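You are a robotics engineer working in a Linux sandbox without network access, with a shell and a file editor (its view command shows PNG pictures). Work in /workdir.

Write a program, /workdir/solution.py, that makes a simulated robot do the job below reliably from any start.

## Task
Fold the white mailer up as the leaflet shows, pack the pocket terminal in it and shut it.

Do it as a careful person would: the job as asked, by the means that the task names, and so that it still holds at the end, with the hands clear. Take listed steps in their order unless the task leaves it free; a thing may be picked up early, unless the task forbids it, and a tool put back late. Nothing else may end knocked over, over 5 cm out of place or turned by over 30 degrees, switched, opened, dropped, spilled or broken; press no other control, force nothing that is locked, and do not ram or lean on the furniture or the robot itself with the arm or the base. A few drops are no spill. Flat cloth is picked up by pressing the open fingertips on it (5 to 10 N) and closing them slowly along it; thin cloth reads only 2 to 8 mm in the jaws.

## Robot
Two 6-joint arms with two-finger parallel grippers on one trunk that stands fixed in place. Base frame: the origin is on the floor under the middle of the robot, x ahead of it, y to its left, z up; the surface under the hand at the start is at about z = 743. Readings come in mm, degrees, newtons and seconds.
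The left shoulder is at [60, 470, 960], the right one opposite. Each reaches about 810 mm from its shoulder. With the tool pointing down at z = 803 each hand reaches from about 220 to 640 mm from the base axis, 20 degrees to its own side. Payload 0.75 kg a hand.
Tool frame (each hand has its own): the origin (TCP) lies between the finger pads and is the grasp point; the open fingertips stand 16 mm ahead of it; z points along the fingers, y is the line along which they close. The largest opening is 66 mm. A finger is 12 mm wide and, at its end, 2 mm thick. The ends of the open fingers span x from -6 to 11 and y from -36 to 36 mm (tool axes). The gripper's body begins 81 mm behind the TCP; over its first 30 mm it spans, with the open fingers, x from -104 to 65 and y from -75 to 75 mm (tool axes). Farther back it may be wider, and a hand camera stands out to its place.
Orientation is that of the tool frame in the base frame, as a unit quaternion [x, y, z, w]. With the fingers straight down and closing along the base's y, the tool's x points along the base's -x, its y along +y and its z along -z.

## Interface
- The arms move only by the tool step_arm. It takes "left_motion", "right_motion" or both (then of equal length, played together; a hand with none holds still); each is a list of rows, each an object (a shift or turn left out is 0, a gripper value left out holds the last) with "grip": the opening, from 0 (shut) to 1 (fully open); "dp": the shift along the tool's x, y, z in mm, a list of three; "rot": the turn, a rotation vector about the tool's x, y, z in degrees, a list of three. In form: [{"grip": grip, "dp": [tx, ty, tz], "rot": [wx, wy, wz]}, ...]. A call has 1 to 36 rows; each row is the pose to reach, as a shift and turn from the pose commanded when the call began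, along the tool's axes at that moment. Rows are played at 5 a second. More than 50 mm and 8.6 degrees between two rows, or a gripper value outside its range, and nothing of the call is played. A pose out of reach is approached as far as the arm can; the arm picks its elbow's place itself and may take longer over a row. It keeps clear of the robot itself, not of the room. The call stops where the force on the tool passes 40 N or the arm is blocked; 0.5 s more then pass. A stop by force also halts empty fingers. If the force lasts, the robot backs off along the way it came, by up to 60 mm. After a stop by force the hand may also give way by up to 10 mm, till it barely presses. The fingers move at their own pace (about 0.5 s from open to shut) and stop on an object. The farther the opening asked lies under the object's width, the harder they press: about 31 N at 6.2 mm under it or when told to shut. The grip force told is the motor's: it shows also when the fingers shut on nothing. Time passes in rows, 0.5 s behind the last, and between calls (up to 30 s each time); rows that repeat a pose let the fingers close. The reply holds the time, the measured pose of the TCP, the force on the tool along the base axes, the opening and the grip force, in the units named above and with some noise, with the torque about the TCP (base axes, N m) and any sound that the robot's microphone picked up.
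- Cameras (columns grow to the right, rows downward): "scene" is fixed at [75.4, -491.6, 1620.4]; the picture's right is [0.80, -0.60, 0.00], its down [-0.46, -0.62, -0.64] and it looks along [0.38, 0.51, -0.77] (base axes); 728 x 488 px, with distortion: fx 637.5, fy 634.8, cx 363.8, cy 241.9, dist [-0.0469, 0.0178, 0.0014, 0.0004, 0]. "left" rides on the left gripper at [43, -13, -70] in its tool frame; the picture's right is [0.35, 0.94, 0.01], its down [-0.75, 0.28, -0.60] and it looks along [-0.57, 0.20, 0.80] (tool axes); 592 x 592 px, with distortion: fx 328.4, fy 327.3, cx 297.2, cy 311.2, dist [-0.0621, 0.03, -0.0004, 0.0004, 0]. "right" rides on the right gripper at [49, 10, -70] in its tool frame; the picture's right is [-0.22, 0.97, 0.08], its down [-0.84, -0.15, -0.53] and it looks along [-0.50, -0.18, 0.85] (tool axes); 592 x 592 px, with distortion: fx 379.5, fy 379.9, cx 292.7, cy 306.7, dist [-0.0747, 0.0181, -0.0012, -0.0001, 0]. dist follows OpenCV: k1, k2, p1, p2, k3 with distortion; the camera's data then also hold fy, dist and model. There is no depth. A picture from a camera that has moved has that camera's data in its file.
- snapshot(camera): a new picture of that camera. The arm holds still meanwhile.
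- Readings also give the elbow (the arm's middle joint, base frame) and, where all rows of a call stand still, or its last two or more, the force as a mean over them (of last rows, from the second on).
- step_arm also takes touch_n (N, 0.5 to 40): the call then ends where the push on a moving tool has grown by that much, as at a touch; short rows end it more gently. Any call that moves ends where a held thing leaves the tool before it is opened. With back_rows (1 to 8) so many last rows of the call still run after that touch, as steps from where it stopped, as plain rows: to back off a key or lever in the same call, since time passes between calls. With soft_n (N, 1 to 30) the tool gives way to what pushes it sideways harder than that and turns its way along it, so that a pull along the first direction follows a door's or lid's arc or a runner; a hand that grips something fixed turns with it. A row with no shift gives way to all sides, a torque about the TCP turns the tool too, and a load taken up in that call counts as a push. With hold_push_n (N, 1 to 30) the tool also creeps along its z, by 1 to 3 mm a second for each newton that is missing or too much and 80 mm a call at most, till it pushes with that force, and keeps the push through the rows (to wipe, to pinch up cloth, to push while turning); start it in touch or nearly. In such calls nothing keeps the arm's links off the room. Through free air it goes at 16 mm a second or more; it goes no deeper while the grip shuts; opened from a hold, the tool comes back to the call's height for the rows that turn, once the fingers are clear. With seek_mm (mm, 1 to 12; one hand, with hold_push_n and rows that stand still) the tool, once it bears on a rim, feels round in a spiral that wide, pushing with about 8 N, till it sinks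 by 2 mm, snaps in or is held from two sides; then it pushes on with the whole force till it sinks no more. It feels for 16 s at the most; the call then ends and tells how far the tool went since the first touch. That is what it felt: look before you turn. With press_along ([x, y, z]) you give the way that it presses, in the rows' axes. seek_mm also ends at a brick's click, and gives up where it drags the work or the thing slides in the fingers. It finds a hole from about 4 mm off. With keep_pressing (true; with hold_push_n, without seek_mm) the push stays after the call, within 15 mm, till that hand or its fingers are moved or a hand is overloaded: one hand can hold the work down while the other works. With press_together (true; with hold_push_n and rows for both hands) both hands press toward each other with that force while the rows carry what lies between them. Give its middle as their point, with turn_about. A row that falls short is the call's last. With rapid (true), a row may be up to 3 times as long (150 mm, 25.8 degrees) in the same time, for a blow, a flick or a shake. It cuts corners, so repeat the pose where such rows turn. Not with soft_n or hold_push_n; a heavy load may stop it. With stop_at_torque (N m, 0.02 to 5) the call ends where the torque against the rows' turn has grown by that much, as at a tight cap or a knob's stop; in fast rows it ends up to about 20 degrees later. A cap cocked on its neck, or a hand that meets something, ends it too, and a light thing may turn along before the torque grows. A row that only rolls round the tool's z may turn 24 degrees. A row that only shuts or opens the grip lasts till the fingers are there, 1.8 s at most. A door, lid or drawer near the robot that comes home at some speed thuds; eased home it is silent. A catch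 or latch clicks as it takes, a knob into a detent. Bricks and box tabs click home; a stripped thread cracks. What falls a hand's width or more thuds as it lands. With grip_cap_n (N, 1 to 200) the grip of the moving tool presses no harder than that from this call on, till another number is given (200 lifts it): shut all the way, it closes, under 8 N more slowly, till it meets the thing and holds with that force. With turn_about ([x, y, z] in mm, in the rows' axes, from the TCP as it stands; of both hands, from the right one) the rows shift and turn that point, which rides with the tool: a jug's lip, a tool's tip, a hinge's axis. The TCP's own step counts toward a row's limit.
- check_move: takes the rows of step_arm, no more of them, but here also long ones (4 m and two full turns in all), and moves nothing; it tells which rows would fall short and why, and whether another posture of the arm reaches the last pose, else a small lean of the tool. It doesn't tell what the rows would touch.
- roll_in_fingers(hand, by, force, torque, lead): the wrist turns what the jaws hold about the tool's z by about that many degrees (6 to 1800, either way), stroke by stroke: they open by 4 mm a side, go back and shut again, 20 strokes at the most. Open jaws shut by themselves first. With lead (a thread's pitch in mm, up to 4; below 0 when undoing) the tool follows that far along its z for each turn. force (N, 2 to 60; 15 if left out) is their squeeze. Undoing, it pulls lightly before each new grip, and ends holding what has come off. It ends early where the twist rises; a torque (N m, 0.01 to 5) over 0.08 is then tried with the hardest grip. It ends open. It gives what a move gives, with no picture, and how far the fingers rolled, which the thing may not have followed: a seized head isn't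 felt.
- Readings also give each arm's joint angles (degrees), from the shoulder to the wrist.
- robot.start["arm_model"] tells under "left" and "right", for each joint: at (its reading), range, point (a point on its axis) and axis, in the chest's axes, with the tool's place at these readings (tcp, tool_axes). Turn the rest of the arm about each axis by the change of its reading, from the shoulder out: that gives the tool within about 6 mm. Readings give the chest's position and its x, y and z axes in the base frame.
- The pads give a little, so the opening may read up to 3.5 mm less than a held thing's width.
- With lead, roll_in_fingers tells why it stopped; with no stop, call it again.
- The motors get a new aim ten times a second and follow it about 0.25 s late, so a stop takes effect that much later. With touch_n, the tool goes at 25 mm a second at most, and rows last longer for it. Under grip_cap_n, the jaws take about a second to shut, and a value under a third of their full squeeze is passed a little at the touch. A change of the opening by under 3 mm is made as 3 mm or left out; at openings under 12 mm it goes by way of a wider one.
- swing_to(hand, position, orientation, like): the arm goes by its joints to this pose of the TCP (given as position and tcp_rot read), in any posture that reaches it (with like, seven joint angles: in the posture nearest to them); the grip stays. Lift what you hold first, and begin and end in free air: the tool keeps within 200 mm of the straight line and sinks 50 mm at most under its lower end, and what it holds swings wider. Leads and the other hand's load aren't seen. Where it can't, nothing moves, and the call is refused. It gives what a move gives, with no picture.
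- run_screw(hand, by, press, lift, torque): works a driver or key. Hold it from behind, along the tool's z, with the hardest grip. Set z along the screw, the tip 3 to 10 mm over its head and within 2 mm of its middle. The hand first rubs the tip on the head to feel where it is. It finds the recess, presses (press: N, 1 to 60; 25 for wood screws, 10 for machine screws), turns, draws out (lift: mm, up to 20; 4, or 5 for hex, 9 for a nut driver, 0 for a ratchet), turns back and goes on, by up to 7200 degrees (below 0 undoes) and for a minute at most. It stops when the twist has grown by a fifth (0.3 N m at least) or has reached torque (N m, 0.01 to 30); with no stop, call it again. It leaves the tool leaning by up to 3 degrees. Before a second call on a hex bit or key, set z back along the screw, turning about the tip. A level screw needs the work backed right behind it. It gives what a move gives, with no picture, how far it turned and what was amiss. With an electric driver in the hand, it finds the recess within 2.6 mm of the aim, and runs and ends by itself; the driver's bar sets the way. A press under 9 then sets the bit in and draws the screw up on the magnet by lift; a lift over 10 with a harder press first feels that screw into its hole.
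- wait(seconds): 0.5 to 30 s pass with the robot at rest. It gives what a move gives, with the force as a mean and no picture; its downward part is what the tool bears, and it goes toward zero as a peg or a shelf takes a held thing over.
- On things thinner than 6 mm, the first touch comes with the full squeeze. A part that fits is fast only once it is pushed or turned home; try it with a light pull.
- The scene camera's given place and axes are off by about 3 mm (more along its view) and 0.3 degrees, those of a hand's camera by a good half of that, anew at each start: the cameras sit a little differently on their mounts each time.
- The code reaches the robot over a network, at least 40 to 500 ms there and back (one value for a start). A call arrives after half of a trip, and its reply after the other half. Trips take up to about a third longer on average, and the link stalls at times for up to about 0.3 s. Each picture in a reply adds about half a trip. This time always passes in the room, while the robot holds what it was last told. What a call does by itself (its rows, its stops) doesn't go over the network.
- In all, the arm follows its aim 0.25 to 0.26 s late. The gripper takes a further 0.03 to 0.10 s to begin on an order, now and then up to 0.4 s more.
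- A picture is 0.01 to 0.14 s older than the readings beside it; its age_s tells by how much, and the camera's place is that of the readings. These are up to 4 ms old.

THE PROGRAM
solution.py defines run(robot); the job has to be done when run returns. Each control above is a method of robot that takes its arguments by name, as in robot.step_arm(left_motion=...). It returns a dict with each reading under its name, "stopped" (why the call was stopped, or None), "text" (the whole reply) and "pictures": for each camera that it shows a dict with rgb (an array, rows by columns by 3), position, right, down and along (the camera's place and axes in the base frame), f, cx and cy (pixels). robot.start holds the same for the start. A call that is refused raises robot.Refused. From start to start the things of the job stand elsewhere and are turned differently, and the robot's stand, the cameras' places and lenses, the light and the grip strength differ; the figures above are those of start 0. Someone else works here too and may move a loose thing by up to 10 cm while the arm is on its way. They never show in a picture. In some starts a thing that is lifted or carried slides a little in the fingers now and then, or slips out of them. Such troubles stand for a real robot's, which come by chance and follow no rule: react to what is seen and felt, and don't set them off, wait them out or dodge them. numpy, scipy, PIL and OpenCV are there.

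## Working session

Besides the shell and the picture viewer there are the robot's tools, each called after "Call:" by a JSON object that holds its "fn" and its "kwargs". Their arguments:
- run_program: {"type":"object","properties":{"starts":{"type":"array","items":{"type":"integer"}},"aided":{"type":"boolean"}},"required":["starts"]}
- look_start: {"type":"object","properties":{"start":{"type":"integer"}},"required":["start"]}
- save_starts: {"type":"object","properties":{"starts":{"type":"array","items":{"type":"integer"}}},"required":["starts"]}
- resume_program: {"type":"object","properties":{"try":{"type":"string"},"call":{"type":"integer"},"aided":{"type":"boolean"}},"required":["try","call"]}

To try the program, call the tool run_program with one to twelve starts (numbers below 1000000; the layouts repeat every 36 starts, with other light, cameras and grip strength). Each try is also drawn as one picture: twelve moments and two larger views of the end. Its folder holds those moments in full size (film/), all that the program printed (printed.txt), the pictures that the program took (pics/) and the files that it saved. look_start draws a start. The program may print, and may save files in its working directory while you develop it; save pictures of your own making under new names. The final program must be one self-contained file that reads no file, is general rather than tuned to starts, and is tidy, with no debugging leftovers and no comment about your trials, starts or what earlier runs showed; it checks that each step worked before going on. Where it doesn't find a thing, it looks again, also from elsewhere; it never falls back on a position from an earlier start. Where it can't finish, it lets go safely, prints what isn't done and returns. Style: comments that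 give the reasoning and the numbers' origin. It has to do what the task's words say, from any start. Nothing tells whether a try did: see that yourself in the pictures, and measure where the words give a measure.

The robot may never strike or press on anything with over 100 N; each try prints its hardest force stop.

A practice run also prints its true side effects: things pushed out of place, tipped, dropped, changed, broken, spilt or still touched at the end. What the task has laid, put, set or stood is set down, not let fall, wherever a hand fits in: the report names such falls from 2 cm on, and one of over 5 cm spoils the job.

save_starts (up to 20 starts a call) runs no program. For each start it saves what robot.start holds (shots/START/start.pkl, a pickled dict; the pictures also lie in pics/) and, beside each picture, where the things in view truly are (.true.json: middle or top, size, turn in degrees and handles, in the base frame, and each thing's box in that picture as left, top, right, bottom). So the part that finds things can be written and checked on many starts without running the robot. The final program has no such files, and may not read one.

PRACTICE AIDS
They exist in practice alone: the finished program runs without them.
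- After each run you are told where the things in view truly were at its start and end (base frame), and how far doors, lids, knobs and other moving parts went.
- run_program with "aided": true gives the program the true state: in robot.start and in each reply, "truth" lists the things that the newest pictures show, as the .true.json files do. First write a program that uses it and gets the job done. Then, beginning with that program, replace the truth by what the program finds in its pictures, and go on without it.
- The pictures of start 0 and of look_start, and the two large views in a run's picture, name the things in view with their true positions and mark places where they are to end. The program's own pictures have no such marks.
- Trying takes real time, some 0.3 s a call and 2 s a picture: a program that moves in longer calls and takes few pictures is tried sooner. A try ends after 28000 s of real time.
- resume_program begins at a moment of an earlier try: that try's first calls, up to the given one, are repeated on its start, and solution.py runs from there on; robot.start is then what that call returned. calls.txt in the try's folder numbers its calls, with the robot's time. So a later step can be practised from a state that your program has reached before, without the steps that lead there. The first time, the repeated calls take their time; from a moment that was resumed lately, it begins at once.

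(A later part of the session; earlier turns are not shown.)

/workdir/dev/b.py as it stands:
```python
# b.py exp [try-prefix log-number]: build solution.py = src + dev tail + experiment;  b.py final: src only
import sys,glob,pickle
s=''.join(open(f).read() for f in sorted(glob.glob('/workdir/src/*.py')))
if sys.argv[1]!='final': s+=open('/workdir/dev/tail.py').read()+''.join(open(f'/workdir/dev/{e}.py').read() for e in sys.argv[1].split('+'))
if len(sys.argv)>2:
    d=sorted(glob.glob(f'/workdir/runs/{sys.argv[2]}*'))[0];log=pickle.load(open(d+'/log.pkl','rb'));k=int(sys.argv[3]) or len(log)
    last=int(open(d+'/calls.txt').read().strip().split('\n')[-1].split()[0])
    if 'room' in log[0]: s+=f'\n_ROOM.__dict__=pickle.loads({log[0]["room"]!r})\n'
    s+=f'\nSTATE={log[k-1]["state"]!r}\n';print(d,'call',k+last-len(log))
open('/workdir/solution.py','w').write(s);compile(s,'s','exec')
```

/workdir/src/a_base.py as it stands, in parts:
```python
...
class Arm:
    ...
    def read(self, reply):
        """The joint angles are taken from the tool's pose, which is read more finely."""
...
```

```bash
cd /workdir && ls && wc -l src/* && awk 'length>100' src/*.py | head
```

```text
bak
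dev
pics
runs
shots
solution.py
src
start0
  403 src/a_base.py
  148 src/b_mailer.py
  310 src/c_vision.py
  151 src/d_room.py
  588 src/e_hand.py
  451 src/f_job.py
 2051 total
```

```bash
cd /workdir && cat src/f_job.py
```

```text
# ----------------------------------------------------------------------------------- the job

NOMINAL_TABLE = 740.  # only a first guess; the height is measured on the blank
# Leans and camera sides like those of the work, so that the calibration holds where it is needed.
SURVEY_POSTURES = ((lean(45, -20), TO_FRONT), (lean(40, -10), UP), (lean(20), OUT))
WORK_POSTURES = ((lean(8), TO_FRONT), (lean(50, 35), UP), (lean(15), IN), *SURVEY_POSTURES)
# The hand may lean along the terminal freely, but across it only till a finger nears the table.
GRASP_STYLES = sorted(product((0, 180), (0, 15, -15, 30, 42), (0, -12, 12)),
                      key=lambda style: abs(style[1]) + 3 * abs(style[2]))
GRASP_HEIGHT = 14.  # half the terminal's height
LIFT, TALL = 30., 190.  # heights that clear the small parts, and the stacked cartons
LID_UPRIGHT = 5.  # the lid's angle while its flap is folded


class Unfinished(Exception):
    """A step has failed in all its attempts."""


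class Job:
    def __init__(self, robot):
        self.rig = Rig(robot)
        self.mailer = Mailer((0, 0, WORK_YAW), NOMINAL_TABLE)  # not seen yet
        self.hands = {side: Hand(side, self) for side in SIDES}
        self.room = self.work_place = self.terminal = None
        self.sightings, self.failed_grasps = [], []
        self.lifted_ears = {FRONT: set(), BACK: set()}

    def headroom(self, points):
        """Roughly how near points come to the table, the platform, the mailer or other things."""
        height = points[:, 2] - self.mailer.table
        card = apply(self.mailer.frame, folded(self.mailer.panel_frames(), FACE, FACE_PANEL))
        gaps = [height, np.maximum(points[:, 0] - PLATFORM_FRONT, points[:, 2] - PLATFORM_TOP),
                KDTree(card).query(points)[0]]
        if self.room:  # the only tall thing nearby is the leaflet, and it leans back by 35 degrees
            gaps.append(self.room.clearance(points) + .7 * height)
        return np.min(gaps)

    def attempt(self, goal, step, attempts=6):
        """Repeat step(attempt) till it reports success; after a setback the hands let go first."""
        for attempt in range(attempts):
            try:
                if step(attempt):
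                    return
            except (Setback, np.linalg.LinAlgError) as setback:
                print(f'{goal}: {setback}')
                self.withdraw()
        raise Unfinished(goal)

    def withdraw(self):
        """The hand at work goes first, while the other one still holds the mailer."""
        at_work = self.rig.last_moved
        for hand in sorted(self.hands.values(), key=lambda hand: hand.arm is not at_work):
            hand.withdraw()

    # ---- looking

    def overviews(self, spacing=230):
        """Views that together cover the table within reach."""
        for hand in self.hands.values():
            self.rig.park(hand.arm)
        yield self.rig.picture(self.rig.stand)
        for side, y in product((RIGHT, LEFT), range(100, 450, spacing)):
            yield self.hands[side].view((440, -side * y), UP, TO_FRONT, 280)

    def calibrate_on_blank(self, postures):
        """Look at the flat blank in several postures, and fit the arms, the blank and the table."""
        mailer, views, sightings = self.mailer, [], []
        for side in (RIGHT, LEFT):
            self.rig.park(self.hands[-side].arm)
            views += [self.hands[side].view(apply(mailer.frame, FACE.mean(0)), *posture)
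                      for posture in postures]
        self.rig.park(self.hands[LEFT].arm)
        views.append(self.rig.picture(self.rig.stand))
        for view in views:
            _, place = spot_blank(view, mailer.table, mailer.place[2] + np.arange(-12, 13, 4))
            camera = inverse(planar(*place, mailer.table)) @ view.camera()
            sightings.append(sight_blank(view, camera, rest=len(self.sightings)))
        sightings = list(filter(None, sightings))
        if len(sightings) < len(views) / 2:
            raise Setback('the blank does not show clearly')
        mailer.place, mailer.table = calibrate([*self.rig.arms.values(), self.rig.stand],
                                               self.sightings + sightings, mailer.table)
        self.sightings += sightings
        for hand in self.hands.values():
            hand.rise = 0.
        return views

    def survey(self, _):
        """Find the blank, the terminal and the bare table, and choose where to fold."""
        mailer, views = self.mailer, list(self.overviews())
        score, mailer.place = max((spot_blank(view, mailer.table) for view in views),
                                  key=itemgetter(0))
        if score < .4:
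            raise Setback('the blank is not in sight')
        more_views = self.calibrate_on_blank(SURVEY_POSTURES)
        self.search_terminal(views[1:] + more_views)
        self.room = Room(views + more_views, mailer, self.terminal)
        self.work_place = self.room.work_place()
        return True

    def search_terminal(self, views=()):
        """Close overviews follow on the given views, since the fingers hide a part of each."""
        self.find_terminal(chain(views, self.overviews(115)))

    def find_terminal(self, views):
        for view in views:
            score, place = spot_terminal(view, self.mailer.table)
            if score > .62:  # other things reach 0.5 at most
                self.terminal = place
                return
        raise Setback('the terminal is not in sight')

    def look(self, expected=None):
        """Measure the mailer's place and folds; `expected` names those that may have changed."""
        for _ in range(2):
            before = self.mailer.place.copy()
            middle = apply(self.mailer.frame, (0, 15, 0))
            views = [hand.view(middle) for hand in self.hands.values()]
            found = track(self.mailer, views + [self.rig.picture(self.rig.stand)], expected or {})
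            if found and np.linalg.norm((self.mailer.place - before)[:2]) < 40:
                return views
            if not found:
                track(self.mailer, list(self.overviews()), expected or {})
        raise Setback('the mailer does not show clearly')

    # ---- making room

    def choose_grasp(self, routes):
        """The hand and the most upright grasp for one of the routes, clear of tall things."""
        def fits(aims):
            hull = np.vstack([apply(aim.pose @ inverse(TIP), HULL) for aim in aims])
            low = hull[hull[:, 2] < self.mailer.table + TALL]
            return self.room.clearance(low, tall=True).min() > gap and hand.arm.at_ease(aims, bend)

        styles = sorted(GRASP_STYLES, key=self.failed_grasps.count)
        for gap, bend, style, side in product((15, -10, -np.inf), (8, 0), styles, (RIGHT, LEFT)):
            hand = self.hands[side]
            pick = [hand.at_terminal(self.terminal, style, GRASP_HEIGHT + lift, OPEN, back=back)
                    for back, lift in ((130, 0), (0, 0), (0, LIFT))]
            for route in routes(side) if fits(pick) else ():
                aims = pick + [hand.at_terminal(place, style, z, 0) for place, z in route]
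                if fits(aims):
                    return hand, style, route, aims
        raise Setback('the terminal is out of reach')

    def carry_terminal(self, routes):
        """Pick the terminal up and set it down; routes(side) yields lists of places and heights."""
        self.search_terminal()
        hand, style, route, aims = self.choose_grasp(routes)
        self.rig.park(self.hands[-hand.side].arm)

        def at(place, z, opening, rows=1, back=0.):
            return hand.at_terminal(place, style, z, opening, rows, back)

        def holding():
            return abs(hand.arm.width - TERMINAL[1]) < 5

        def check_grip():
            if not holding():
                raise Setback('the terminal is not in the jaws')

        def set_down(place, z):
            hand.move(at(place, z - 2, 0, 4), at(place, z, 63, 3), at(place, z + 25, 63, 4))

        self.failed_grasps.append(style)  # until it has worked
        hand.swing(*aims)
        # The jaws clear the terminal by only 4 mm a side, so keep looking on the way down.
        for back in (95, 58, 24):
            aimed_at = self.terminal
            hand.advance(at(aimed_at, GRASP_HEIGHT, OPEN, 3, back))
            self.find_terminal([self.rig.picture(hand.arm)])
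            if abs(difference(planar(*aimed_at), planar(*self.terminal))).max() > back / 3:
                raise Setback('the terminal is not where it was')
        hand.advance(*[at(self.terminal, GRASP_HEIGHT, OPEN, 3, back) for back in (21, 0)])
        hand.move(at(self.terminal, GRASP_HEIGHT, 0, 4))
        check_grip()
        self.failed_grasps.clear()
        *way, (place, height) = [(self.terminal, GRASP_HEIGHT + LIFT), *route]
        try:
            hand.move(*[at(*stop, 0, 3) for stop in way])
            check_grip()
            hand.move(at(place, height + 15, 0, 3))
        except Setback:
            if holding():
                hand.move(moved(hand.arm.aim, z=30), at(*way[0], 0))
                set_down(self.terminal, GRASP_HEIGHT)
            raise
        set_down(place, height)
        hand.move(*[at(stop, max(z, 95), OPEN) for stop, z in way[:1:-1]],
                  moved(at(*way[1], OPEN), z=100))
        self.terminal = place

    def park_terminal(self, attempt):
        if attempt:
            self.search_terminal()
        places = self.room.parking_places(self.terminal, self.mailer, self.work_place)

        def routes(side):
            own = [place for place in places if place[1] * side < 0]
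            return ([(place + (0, 0, turn), GRASP_HEIGHT + lift) for lift in (LIFT, 0)]
                    for place, turn in product(own[:30], (0, 180)))

        if places:
            self.carry_terminal(routes)
            self.search_terminal()
            self.look()
        return not self.room.parking_places(self.terminal, self.mailer, self.work_place)

    def push_blank(self, failed, _):
        """Make one push; `failed` lists the pushes that went wrong since the blank last moved."""
        if failed:
            self.look()
        before = self.mailer.place
        if off_line(before) > 12:
            side, push, places = plan_push(self.room, before, self.terminal, failed)
            failed.append(push)
            self.rig.park(self.hands[-side].arm)
            self.hands[side].push(push, places)
            self.mailer.place = places[-1]
            self.look()
            if abs(self.mailer.place - before).max() > 5:
                failed.clear()
        return off_line(self.mailer.place) <= 12

    def line_up_blank(self):
        self.attempt('bringing the blank between the hands', partial(self.push_blank, []), 20)

    # ---- folding

    def fold(self, goal, moves, angles, clicks=0):
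        """Make moves(attempt) till a look shows them done, and so many tabs have clicked.

        `angles` gives two for each panel: where its crease comes to rest after these moves, and
        the least that the next steps need. Later attempts fold a little deeper.
        """
        def step(attempt):
            if attempt:
                self.look(usual)
            if not (attempt and reached()):
                self.fetch_mailer(vec(14, 14, 4.5) / (2 if attempt else 1))
                moves(min(attempt, 3))
                self.look(usual)
            return reached()

        def reached():
            return self.rig.clicks >= clicks and all(
                (self.mailer.fold[name] - least) * np.sign(angle) >= 0
                for name, (angle, least) in angles.items())

        clicks += self.rig.clicks
        usual = {name: angle for name, (angle, _) in angles.items()}
        self.attempt(goal, step)

    def grip(self, side):
        """The hand that holds the mailer by its front wall, at the work place."""
        hand = self.hands[side]
        hand.grip_front_wall()
        hand.carry_mailer(self.work_place)
        return hand

    def fetch_mailer(self, tolerance):
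        """Bring the mailer back if it has strayed, by whatever part of it can be got at."""
        stray, fold = self.mailer.place - self.work_place, self.mailer.fold
        if np.all(abs(stray) < tolerance) or max(fold['wing', side] for side in SIDES) > 30:
            return  # folded wings are in the way of a grip
        if fold['wall', FRONT] >= 35:
            self.grip(LEFT if stray[1] > 0 else RIGHT).release_front_wall()
            self.look()
        elif fold['wall', BACK] >= 35:
            self.raise_wall(BACK)
            self.look()
        else:
            self.line_up_blank()

    def raise_wall(self, end, attempt=0):
        side = end if attempt == 2 else -end  # this hand reaches better; the other has a fresh ear
        worker, holder = self.hands[side], self.hands[-side]
        fold, lifted = self.mailer.fold, self.lifted_ears[end]
        holder.hold_floor()
        # The ears are at the pictures' borders, where small angles don't show well.
        if fold['wall', end] < 15 and (side not in lifted or fold['ear', side, end] < 28):
            lifted.add(side)
            worker.lift_ear(end)
        worker.raise_wall(end, holder, self.work_place)

    def straighten_front_ear(self, side, attempt):
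        """An ear that points inwards would prop the front wall up on the side flap."""
        holder = self.grip(-side)
        self.hands[side].straighten_front_ear(-25 - 8 * attempt)
        holder.release_front_wall()

    def crease_front_wall(self, attempt):
        self.hands[RIGHT].hold_behind_front_wall()
        self.hands[LEFT].crease_front_wall(152 + 4 * attempt)
        self.hands[RIGHT].lift_off()

    def crease_back_wall(self, attempt):
        self.hands[RIGHT].hold_side_flap(28)  # the lid sweeps over the whole floor
        self.hands[LEFT].crease_back_wall(146 + 4 * attempt)
        self.hands[RIGHT].lift_off()

    def fold_back_ear(self, side, attempt):
        self.hands[-side].hold_side_flap(22)
        self.hands[side].fold_back_ear(158 + 4 * attempt)
        self.hands[-side].lift_off()

    def fold_front_ear(self, side, attempt):
        holder = self.grip(-side)  # else the push tips the wall inwards, and the ear digs in
        self.hands[side].fold_front_ear(158 + 4 * attempt)
        holder.release_front_wall()

    def raise_side(self, side, _):
        holder = self.grip(-side)
        self.hands[side].raise_side(holder)
        holder.release_front_wall()

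    def lock_first_side(self, _):
        """Both long walls have to stand at 83 to 90 degrees, or they or their ears are in the way.

        The front wall stays so when it is let go gently; the back wall is held by the lid.
        """
        if self.mailer.fold['wall', FRONT] < 83:
            self.grip(LEFT).release_front_wall()
            self.look()
        holder = self.hands[LEFT]
        holder.hold_back_wall()
        self.lock_side(RIGHT, partial(holder.ease_back, -3))
        holder.release_lid(0)

    def lock_second_side(self, _):
        holder = self.grip(RIGHT)
        self.lock_side(LEFT, lambda: None)
        holder.release_front_wall()

    def lock_side(self, side, readjust):
        """Rock the rolled wall till both its tabs have clicked; readjust() changes the hold."""
        hand, both = self.hands[side], self.rig.clicks + 2
        hand.roll_side()
        for _ in range(4):
            hand.rock_side()
            if self.rig.clicks >= both:
                break
            readjust()
        hand.release_side()

    def open_lid(self, attempt):
        holder = self.grip(RIGHT)
        self.hands[LEFT].bend_lid_back(-65 - 5 * attempt)
        holder.release_front_wall()

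    def pack(self, attempt):
        def routes(side):  # in from the side and in front of the lid, 25 mm above the walls
            x, y, _ = apply(inverse(self.mailer.frame), self.terminal)
            first = (230 * side, -30, GRASP_HEIGHT + LIFT) if abs(x) > 190 else (x, y, 90)
            stops = (first, (200 * side, -30, 90), (0, -15, 90), (0, 0, 85),
                     (0, 0, GRASP_HEIGHT + CARD))
            return ([(place_of(self.mailer.frame @ planar(*at, turn)), z) for *at, z in stops]
                    for turn in (0, 180) if x * side > 0)

        def packed():
            self.search_terminal(self.look())
            corners = placed(self.terminal, grid((-1, 1), (-1, 1)).reshape(-1, 3) * TERMINAL / 2)
            corners = apply(inverse(self.mailer.frame), corners)
            return outside(NAMES.index('floor'), corners).max() < 3

        if attempt and packed():
            return True
        self.carry_terminal(routes)
        return packed()

    def fold_flap(self, attempt):
        self.hands[LEFT].pinch_lid(LID_UPRIGHT)
        # A flap folded further would no longer press on the front wall, which keeps the lid shut.
        self.hands[RIGHT].fold_flap(LID_UPRIGHT, 115 + 5 * attempt)
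        self.hands[LEFT].release_lid(LID_UPRIGHT)

    def fold_wing(self, side, _):
        self.hands[-side].grip_flap()
        self.hands[side].fold_wing()
        self.hands[-side].release_flap()

    def shut(self, _):
        self.hands[LEFT].back_up()
        self.hands[RIGHT].tuck_in()
        self.hands[LEFT].leave_back()

    # ---- the steps, in the leaflet's order

    def prepare(self):
        self.attempt('finding the mailer and the terminal', self.survey)
        self.attempt('putting the terminal aside', self.park_terminal)
        self.line_up_blank()
        self.attempt('measuring the blank', lambda _: self.calibrate_on_blank(WORK_POSTURES))

    def erect_long_walls(self):
        """A wall springs back by nearly half, so it stands only after a fold of 150 degrees."""
        def ears(end, usual, least):  # they bend on the way, so the look has to allow for that
            return {('ear', side, end): (usual, least) for side in SIDES}

        for end in (BACK, FRONT):
            self.fold('raising the long walls', partial(self.raise_wall, end),
                      {('wall', end): (55, 35), **ears(end, 1, -45)})
        for side in self.lifted_ears[FRONT]:
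            self.fold('straightening the lifted ear', partial(self.straighten_front_ear, side),
                      {('ear', side, FRONT): (-6, 4), ('wall', FRONT): (60, 35)})
        self.fold('standing the front wall upright', self.crease_front_wall,
                  {('wall', FRONT): (87, 83), **ears(FRONT, -22, 45)})
        self.fold('standing the back wall upright', self.crease_back_wall,
                  {('wall', BACK): (81, 75)})

    def erect_sides(self):
        for end, fold_ear in ((BACK, self.fold_back_ear), (FRONT, self.fold_front_ear)):
            for side in SIDES:
                self.fold('folding the ears in', partial(fold_ear, side),
                          {('ear', side, end): (88, 80)})
        for side in SIDES:
            self.fold('raising the side walls', partial(self.raise_side, side),
                      {('outer', side): (44, 33)})
        for side, lock_side in ((RIGHT, self.lock_first_side), (LEFT, self.lock_second_side)):
            self.fold('locking the side walls', lock_side,
                      {('outer', side): (90, 83), ('top', side): (90, 0), ('inner', side): (90, 0)},
                      clicks=2)
            self.mailer.lock(side)

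    def close(self):
        self.fold('folding the tuck flap', self.fold_flap, {'lid': (-5, 30), 'flap': (55, 42)})
        for side in SIDES:
            self.fold('folding the wings in', partial(self.fold_wing, side),
                      {('wing', side): (90, 83)})
        self.fold('lowering the lid', lambda _: self.hands[LEFT].crease_lid(), {'lid': (40, 28)})
        self.fold('shutting the lid', self.shut, {'lid': (90, 85), 'flap': (90, 70)})

    def do(self):
        self.prepare()
        self.erect_long_walls()
        self.erect_sides()
        self.fold('making way for the terminal', self.open_lid, {'lid': (-28, -21)})
        self.attempt('packing the terminal', self.pack)
        self.close()


def run(robot):
    job = Job(robot)
    try:
        job.do()
        print('Done: the terminal is in the folded mailer, and its lid is shut.')
    except Unfinished as goal:
        job.withdraw()
        print(f'Not done: {goal}, and all that comes after it.')
```

```bash
cd /workdir/dev && python b.py final && cd .. && python -c "import ast;ast.parse(open('solution.py').read())" && wc solution.py && cat src/a_base.py
```

```text
 2051 12018 99172 solution.py
"""Fold the white mailer as its leaflet shows, pack the pocket terminal and shut the lid.

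Units are mm, degrees and newtons. Most places are given in the mailer's frame: the origin is on
the table under the middle of its floor, x runs to the right along it, y towards the lid, z up.
"""
import re
from collections import namedtuple
from contextlib import suppress
from functools import cached_property, partial
from itertools import chain, product
from operator import itemgetter

import cv2
import numpy as np
from scipy.ndimage import map_coordinates
from scipy.optimize import least_squares
from scipy.spatial import KDTree
from scipy.spatial.transform import Rotation

LEFT, RIGHT = -1, 1  # a hand, and the sign of the mailer's x on that hand's side
FRONT, BACK = -1, 1  # a long wall, and the sign of the mailer's y there
SIDES = (LEFT, RIGHT)


class Setback(Exception):
    """A step went wrong in a way that a new look and a new attempt may mend."""


class Refusal(Setback):
    """The robot has refused a call, and nothing has moved."""


# ---------------------------------------------------------------------------------- geometry

def vec(*values):
    return np.array(values, float)


def unit(v):
    return np.asarray(v, float) / np.linalg.norm(v)


def cos(angle):
    return np.cos(np.radians(angle))


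def sin(angle):
    return np.sin(np.radians(angle))


def atan2(y, x):
    return np.degrees(np.arctan2(y, x))


def acos(x):
    return np.degrees(np.arccos(np.clip(x, -1, 1)))


def wrap(angle):
    return (angle + 180) % 360 - 180


def rot(x=0., y=0., z=0.):
    """The rotation matrix of a rotation vector."""
    return cv2.Rodrigues(np.radians(vec(x, y, z)))[0]


def rotvec(matrix):
    return np.degrees(Rotation.from_matrix(matrix[:3, :3]).as_rotvec())


def pose(turn=np.eye(3), place=(0, 0, 0)):
    frame = np.eye(4)
    frame[:3, :3], frame[:3, 3] = turn, place
    return frame


def shift(*place):
    return pose(place=place)


def planar(x, y, yaw, z=0.):
    return pose(rot(z=yaw), (x, y, z))


def place_of(frame):
    """The x, y and yaw of a level pose; planar() is its inverse."""
    return vec(frame[0, 3], frame[1, 3], atan2(frame[1, 0], frame[0, 0]))


def nudge(six):
    """The pose of a rotation vector and a shift; difference() is its inverse."""
    return pose(rot(*six[:3]), six[3:])


def difference(a, b):
    step = inverse(a) @ b
    return np.r_[rotvec(step), step[:3, 3]]


def inverse(frame):
    return pose(frame[:3, :3].T, -frame[:3, :3].T @ frame[:3, 3])


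def apply(frame, points):
    return np.asarray(points, float) @ frame[:3, :3].T + frame[:3, 3]


def lean(angle, towards=0.):
    """The direction from fingertips to wrist of a hand that leans towards an azimuth."""
    return vec(sin(angle) * cos(towards), sin(angle) * sin(towards), cos(angle))


# -------------------------------------------------------------------------------------- arms

# A place for a hand: the pose of the point midway between its fingertips (base frame), the
# opening in mm, the force that it is to exert, and the least number of rows to get there.
Aim = namedtuple('Aim', 'pose opening force rows')

OPEN = 66.
TIP = shift(3, 0, 16)  # from the TCP to the middle of the fingertips
# The outermost points of an open hand, in the tool frame: fingertips, knuckles, the fingers'
# rail, the camera, the mount opposite to it, and the wrist.
HULL = np.array([point for box in (((3,), (-35, 35), (16,)),
                                   ((-28, 28), (-64, 0, 64), (-46,)),
                                   ((-21, 21), (-79, 0, 79), (-71, -98)),
                                   ((65,), (-20, 20), (-68, -95)),
                                   ((-112, -75), (-23, 23), (-95, -140)),
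                                   ((-32, 32), (-36, 36), (-180, -225)))
                 for point in product(*box)], float)
SHOULDERS = np.array([(60., -470 * side, 960) for side in SIDES])
PLATFORM_FRONT, PLATFORM_TOP = 175., 833.  # the robot's own slab, which overhangs the table


def moved(aim, x=0., y=0., z=0., **changes):
    """The same aim without force, shifted along the base axes."""
    return aim._replace(**{'pose': shift(x, y, z) @ aim.pose, 'force': np.zeros(3), 'rows': 1,
                           **changes})


class Arm:
    """One arm's kinematics, the errors of its readings, and the give of its joints."""

    # Link lengths, as they follow from arm_model.
    ELBOW, FOREARM, HAND = vec(59.55, 0, 300), 300., 199.75
    LOWEST, HIGHEST = vec(-175, -104, 14, -175, -105, -175), vec(175, 70, 178, 175, 126, 175)
    PARKED = vec(0, -12, 108)  # waist, shoulder and elbow that hold the hand high at its own side
    # A joint comes to rest short of its order by DEADBAND degrees, sags by SAG degrees for each
    # N m of the arm's own weight, and gives SOFTNESS degrees for each N m from outside.
    DEADBAND = vec(.3, .68, .5, .2, .2, .35)
    SAG = vec(0, .14, .14, .1, .1, 0)
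    SOFTNESS = vec(.55, .19, .25, .8, .5, 1.3)
    # Likely sizes of what the readings miss: the six joints' zeros, their bending for each N m,
    # and the turn and shift of the camera on its mount.
    ERROR_SIZE = vec(1, 1, 1, 3, 3, 3, .001, .1, .1, .3, .3, .001, .2, .2, .2, 1.5, 1.5, 1.5)

    def __init__(self, side, start):
        self.name = 'left' if side == LEFT else 'right'
        self.shoulder = SHOULDERS[SIDES.index(side)]
        self.signs = vec(side, 1, 1, side, 1, side)  # the left arm's readings are mirrored
        self.error = np.zeros(18)
        self.read(start)
        self.forget_orders()

    def read(self, reply):
        """The joint angles are taken from the tool's pose, which is read more finely."""
        def reading(key):
            return np.array(reply[f'{self.name}_{key}'], float)
        tool = pose(Rotation.from_quat(reading('tcp_rot')).as_matrix(), reading('position'))
        self.q = self.solve(tool, np.delete(reading('joint angles'), 2) * self.signs)
        self.force = reading('contact_force')
        self.width, self.squeeze = float(reading('width')), float(reading('grasp_force'))

    def forget_orders(self, opening=OPEN):
        """At the start and after a stop, the robot takes the measured pose as the ordered one."""
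        self.order, self.planned = self.tool(self.q), self.q
        self.sense = np.zeros(6)  # which way each joint last moved
        self.aim = Aim(self.tip(), opening, np.zeros(3), 1)

    def chain(self, q):
        """The TCP's pose, and a point and the direction of each joint's axis."""
        waist = rot(z=q[0])
        fore = waist @ rot(y=q[1] + q[2])
        rolled = fore @ rot(z=q[3])
        hand = rolled @ rot(y=q[4]) @ rot(z=q[5])
        elbow = self.shoulder + waist @ rot(y=q[1]) @ self.ELBOW
        wrist = elbow + fore[:, 2] * self.FOREARM
        return (pose(hand, wrist + hand[:, 2] * self.HAND),
                np.array([self.shoulder, self.shoulder, elbow, wrist, wrist, wrist]),
                np.array([waist[:, 2], waist[:, 1], waist[:, 1], fore[:, 2], rolled[:, 1],
                          hand[:, 2]]))

    def tool(self, q):
        return self.chain(q)[0]

    def solve(self, tool, near=None):
        """The joint angles for a TCP pose; of the wrist's two postures, the one nearer `near`."""
        x, y, z = tool[:3, 3] - tool[:3, 2] * self.HAND - self.shoulder
        span, upper = np.linalg.norm([x, y, z]), np.linalg.norm(self.ELBOW)
        crank = atan2(self.ELBOW[0], self.ELBOW[2])
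        waist = atan2(y, x)
        lift = (atan2(np.hypot(x, y), z) - crank
                - acos((upper ** 2 + span ** 2 - self.FOREARM ** 2) / (2 * upper * span)))
        elbow = 180 + crank - acos((upper ** 2 + self.FOREARM ** 2 - span ** 2)
                                   / (2 * upper * self.FOREARM))
        m = (rot(z=waist) @ rot(y=lift + elbow)).T @ tool[:3, :3]
        q = vec(waist, lift, elbow, atan2(m[1, 2], m[0, 2]), acos(m[2, 2]),
                atan2(m[2, 1], -m[2, 0]))
        if near is None:
            return q
        return near + min(wrap(q - near), wrap(self.flipped(q) - near), key=np.linalg.norm)

    @staticmethod
    def flipped(q):
        return wrap(q * [1, 1, 1, 1, -1, 1] + [0, 0, 0, 180, 0, 180])

    def weight(self, q):
        """The torques (N m) of the upper arm, the forearm and the hand, about 0.8 kg each."""
        tool, points, axes = self.chain(q)
        torque = np.zeros(6)
        for joints, mass, middle in ((2, .8, points[1] * .3 + points[2] * .7),
                                     (3, .75, points[2] * .4 + points[3] * .6),
                                     (6, .8, apply(tool, (0, 0, -130)))):
            arm = middle - points[:joints]
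            torque[:joints] -= (axes[:joints, 0] * arm[:, 1] - axes[:joints, 1] * arm[:, 0]) * mass
        return torque * 9.81e-3

    def true_tool(self, q, error=None):
        error = self.error if error is None else error
        return self.tool(q + error[:6] + error[6:12] * self.weight(q))

    def tip(self):
        return self.true_tool(self.q) @ TIP

    def joints(self, tip, near=None):
        """What the joints have to read for the fingertips to be truly at this pose."""
        q = self.solve(tip @ inverse(TIP), near)
        return q - self.error[:6] - self.error[6:12] * self.weight(q)

    def allows(self, q, margin=1.):
        """Whether the joints are within their ranges and the hand is clear of the platform."""
        x, _, z = self.hull(q).T
        return bool(np.all(q > self.LOWEST + margin) and np.all(q < self.HIGHEST - margin)
                    and np.maximum(x - PLATFORM_FRONT, z - PLATFORM_TOP).min() > 2 * margin)

    def hull(self, q):
        return apply(self.tool(q + self.error[:6]), HULL)

    def levers(self, q):
        """For each joint, the torque (N m) that a newton at the fingertips makes, by base axis."""
        tool, points, axes = self.chain(q)
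        return np.cross(axes, (tool @ TIP)[:3, 3] - points) / 1000

    def digging(self, q, way):
        """The ratio of down to sideways force of fingertips that stick when pushed this way."""
        levers = self.levers(q)
        stuck = np.linalg.solve(levers.T @ np.diag(self.SOFTNESS) @ levers, way)
        return -stuck[2] / np.linalg.norm(stuck[:2])

    def order_for(self, aim, q):
        """The pose to order so that the soft joints end at q and exert the aim's force."""
        self.sense = np.clip(self.sense + (q - self.planned) / .12, -1, 1)
        self.planned = q
        return self.tool(q + self.DEADBAND * self.sense - self.SAG * self.weight(q)
                         + self.SOFTNESS * (self.levers(q) @ aim.force))

    def route(self, last, q, aims):
        """Straight pieces from one aim through others, in rows of at most 40 mm and 8 degrees."""
        rows = []
        for aim in aims:
            step = difference(last.pose, aim.pose)
            count = int(np.ceil(max(aim.rows, np.linalg.norm(step[:3]) / 8,
                                    np.linalg.norm(step[3:]) / 40)))
            for share in np.arange(1, count + 1) / count:
                row = Aim(last.pose @ nudge(step * share), aim.opening,
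                          last.force + (aim.force - last.force) * share, 1)
                q = self.joints(row.pose, q)
                rows.append((row, q))
            last = aim
        return rows

    def posture(self, aims, margin=3.):
        """The joint angles at the first aim from which all the others are in reach, or None."""
        upright = self.joints(aims[0].pose)
        for q in (upright, self.joints(aims[0].pose, self.flipped(upright))):
            if all(self.allows(row, margin) for _, row in self.route(aims[0], q, aims)):
                return q
        return None

    def at_ease(self, aims, bend):
        """Whether the aims are well in reach with the wrist so bent; a straight one may spin."""
        q = self.posture(aims, margin=6)
        return q is not None and all(abs(row[4]) > bend for _, row in self.route(aims[0], q, aims))


class Stand:
    """What carries the scene camera: an arm without joints."""

    ERROR_SIZE = vec(.3, .3, .3, 3, 3, 5)
    name, q = 'scene', None

    def __init__(self):
        self.error = np.zeros(6)

    @staticmethod
    def true_tool(*_):
        return np.eye(4)

    tool = true_tool


class Rig:
    """The robot's controls, in terms of aims."""

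    def __init__(self, robot):
        self.robot = robot
        self.arms = {side: Arm(side, robot.start) for side in SIDES}
        self.stand = Stand()
        self.clicks = 0
        self.last_moved = None

    def call(self, control, **arguments):
        """Call a control, and take its readings and the clicks that the microphone has heard."""
        try:
            reply = getattr(self.robot, control)(**arguments)
        except self.robot.Refused as refusal:
            raise Refusal(f'{control} was refused: {refusal}')
        self.clicks += reply['text'].count('click')
        if 'left_position' in reply:
            for arm in self.arms.values():
                arm.read(reply)
        return reply

    def turn_joints(self, arm, q):
        aim = Aim(arm.true_tool(q) @ TIP, arm.aim.opening, np.zeros(3), 1)
        order = arm.order_for(aim, q)
        reply = self.call('swing_to', hand=arm.name, position=order[:3, 3].tolist(),
                          orientation=Rotation.from_matrix(order[:3, :3]).as_quat().tolist(),
                          like=np.insert(q * arm.signs, 2, 0).tolist())
        arm.order, arm.aim = order, aim
        self.heed_stop(arm, reply)

    def park(self, arm):
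        if abs(arm.planned[:3] - arm.PARKED).max() > 1:
            self.turn_joints(arm, np.r_[arm.PARKED, arm.planned[3:]])

    def move(self, arm, aims):
        """Play a hand's aims one after the other."""
        route = arm.route(arm.aim, arm.planned, aims)
        if not all(arm.allows(q) for _, q in route):
            raise Setback(f'a place is out of the {arm.name} arm\'s reach')
        rows = [(arm.order_for(aim, q), aim) for aim, q in route]
        while rows:
            rows = self.short_rows(arm.order, rows)
            reply = self.play(arm, rows[:36])
            # Card that springs off a pad of open jaws is reported as lost, which does no harm.
            lost = re.search(r'row (\d+).*left the tool', reply['stopped'] or '')
            played = int(lost[1]) if lost else 36
            if lost and rows[played - 1][1].opening:
                self.renew_orders(arm)
                rows = rows[min(played, len(rows) - 1):]
            else:
                self.heed_stop(arm, reply)
                rows = rows[played:]

    @staticmethod
    def short_rows(last, rows):
        """Split the rows that pass the robot's limit of 50 mm and 8.6 degrees."""
        short = []
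        for order, aim in rows:
            step = difference(last, order)
            count = 1 + int(max(np.linalg.norm(step[:3]) / 8.5, np.linalg.norm(step[3:]) / 49))
            short += [(last @ nudge(step * (k + 1) / count), aim) for k in range(count)]
            last = order
        return short

    def play(self, arm, rows):
        steps = [(difference(arm.order, order), aim) for order, aim in rows]
        reply = self.call('step_arm', **{arm.name + '_motion': [
            {'rot': step[:3].tolist(), 'dp': step[3:].tolist(), 'grip': float(aim.opening / OPEN)}
            for step, aim in steps]})
        arm.order, arm.aim = rows[-1]
        return reply

    def renew_orders(self, stopped):
        """A stop resets the orders of both arms, but the other one has to keep its hold."""
        for arm in self.arms.values():
            order, arm.order = arm.order, arm.tool(arm.q)
            if arm is not stopped:
                self.play(arm, self.short_rows(arm.order, [(order, arm.aim)] * 2))

    def heed_stop(self, arm, reply):
        """A move that was stopped or fell short is a setback."""
        self.last_moved = arm
        if reply['stopped']:
            self.renew_orders(arm)
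        if reply['stopped'] or 'out of reach' in reply['text']:
            arm.forget_orders(arm.aim.opening)
            raise Setback(reply['stopped'] or 'a place was out of reach')

    def picture(self, arm):
        """A new view from a hand's camera, or from the one on the stand."""
        return View(self.call('snapshot', camera=arm.name)['pictures'][arm.name], arm)
```

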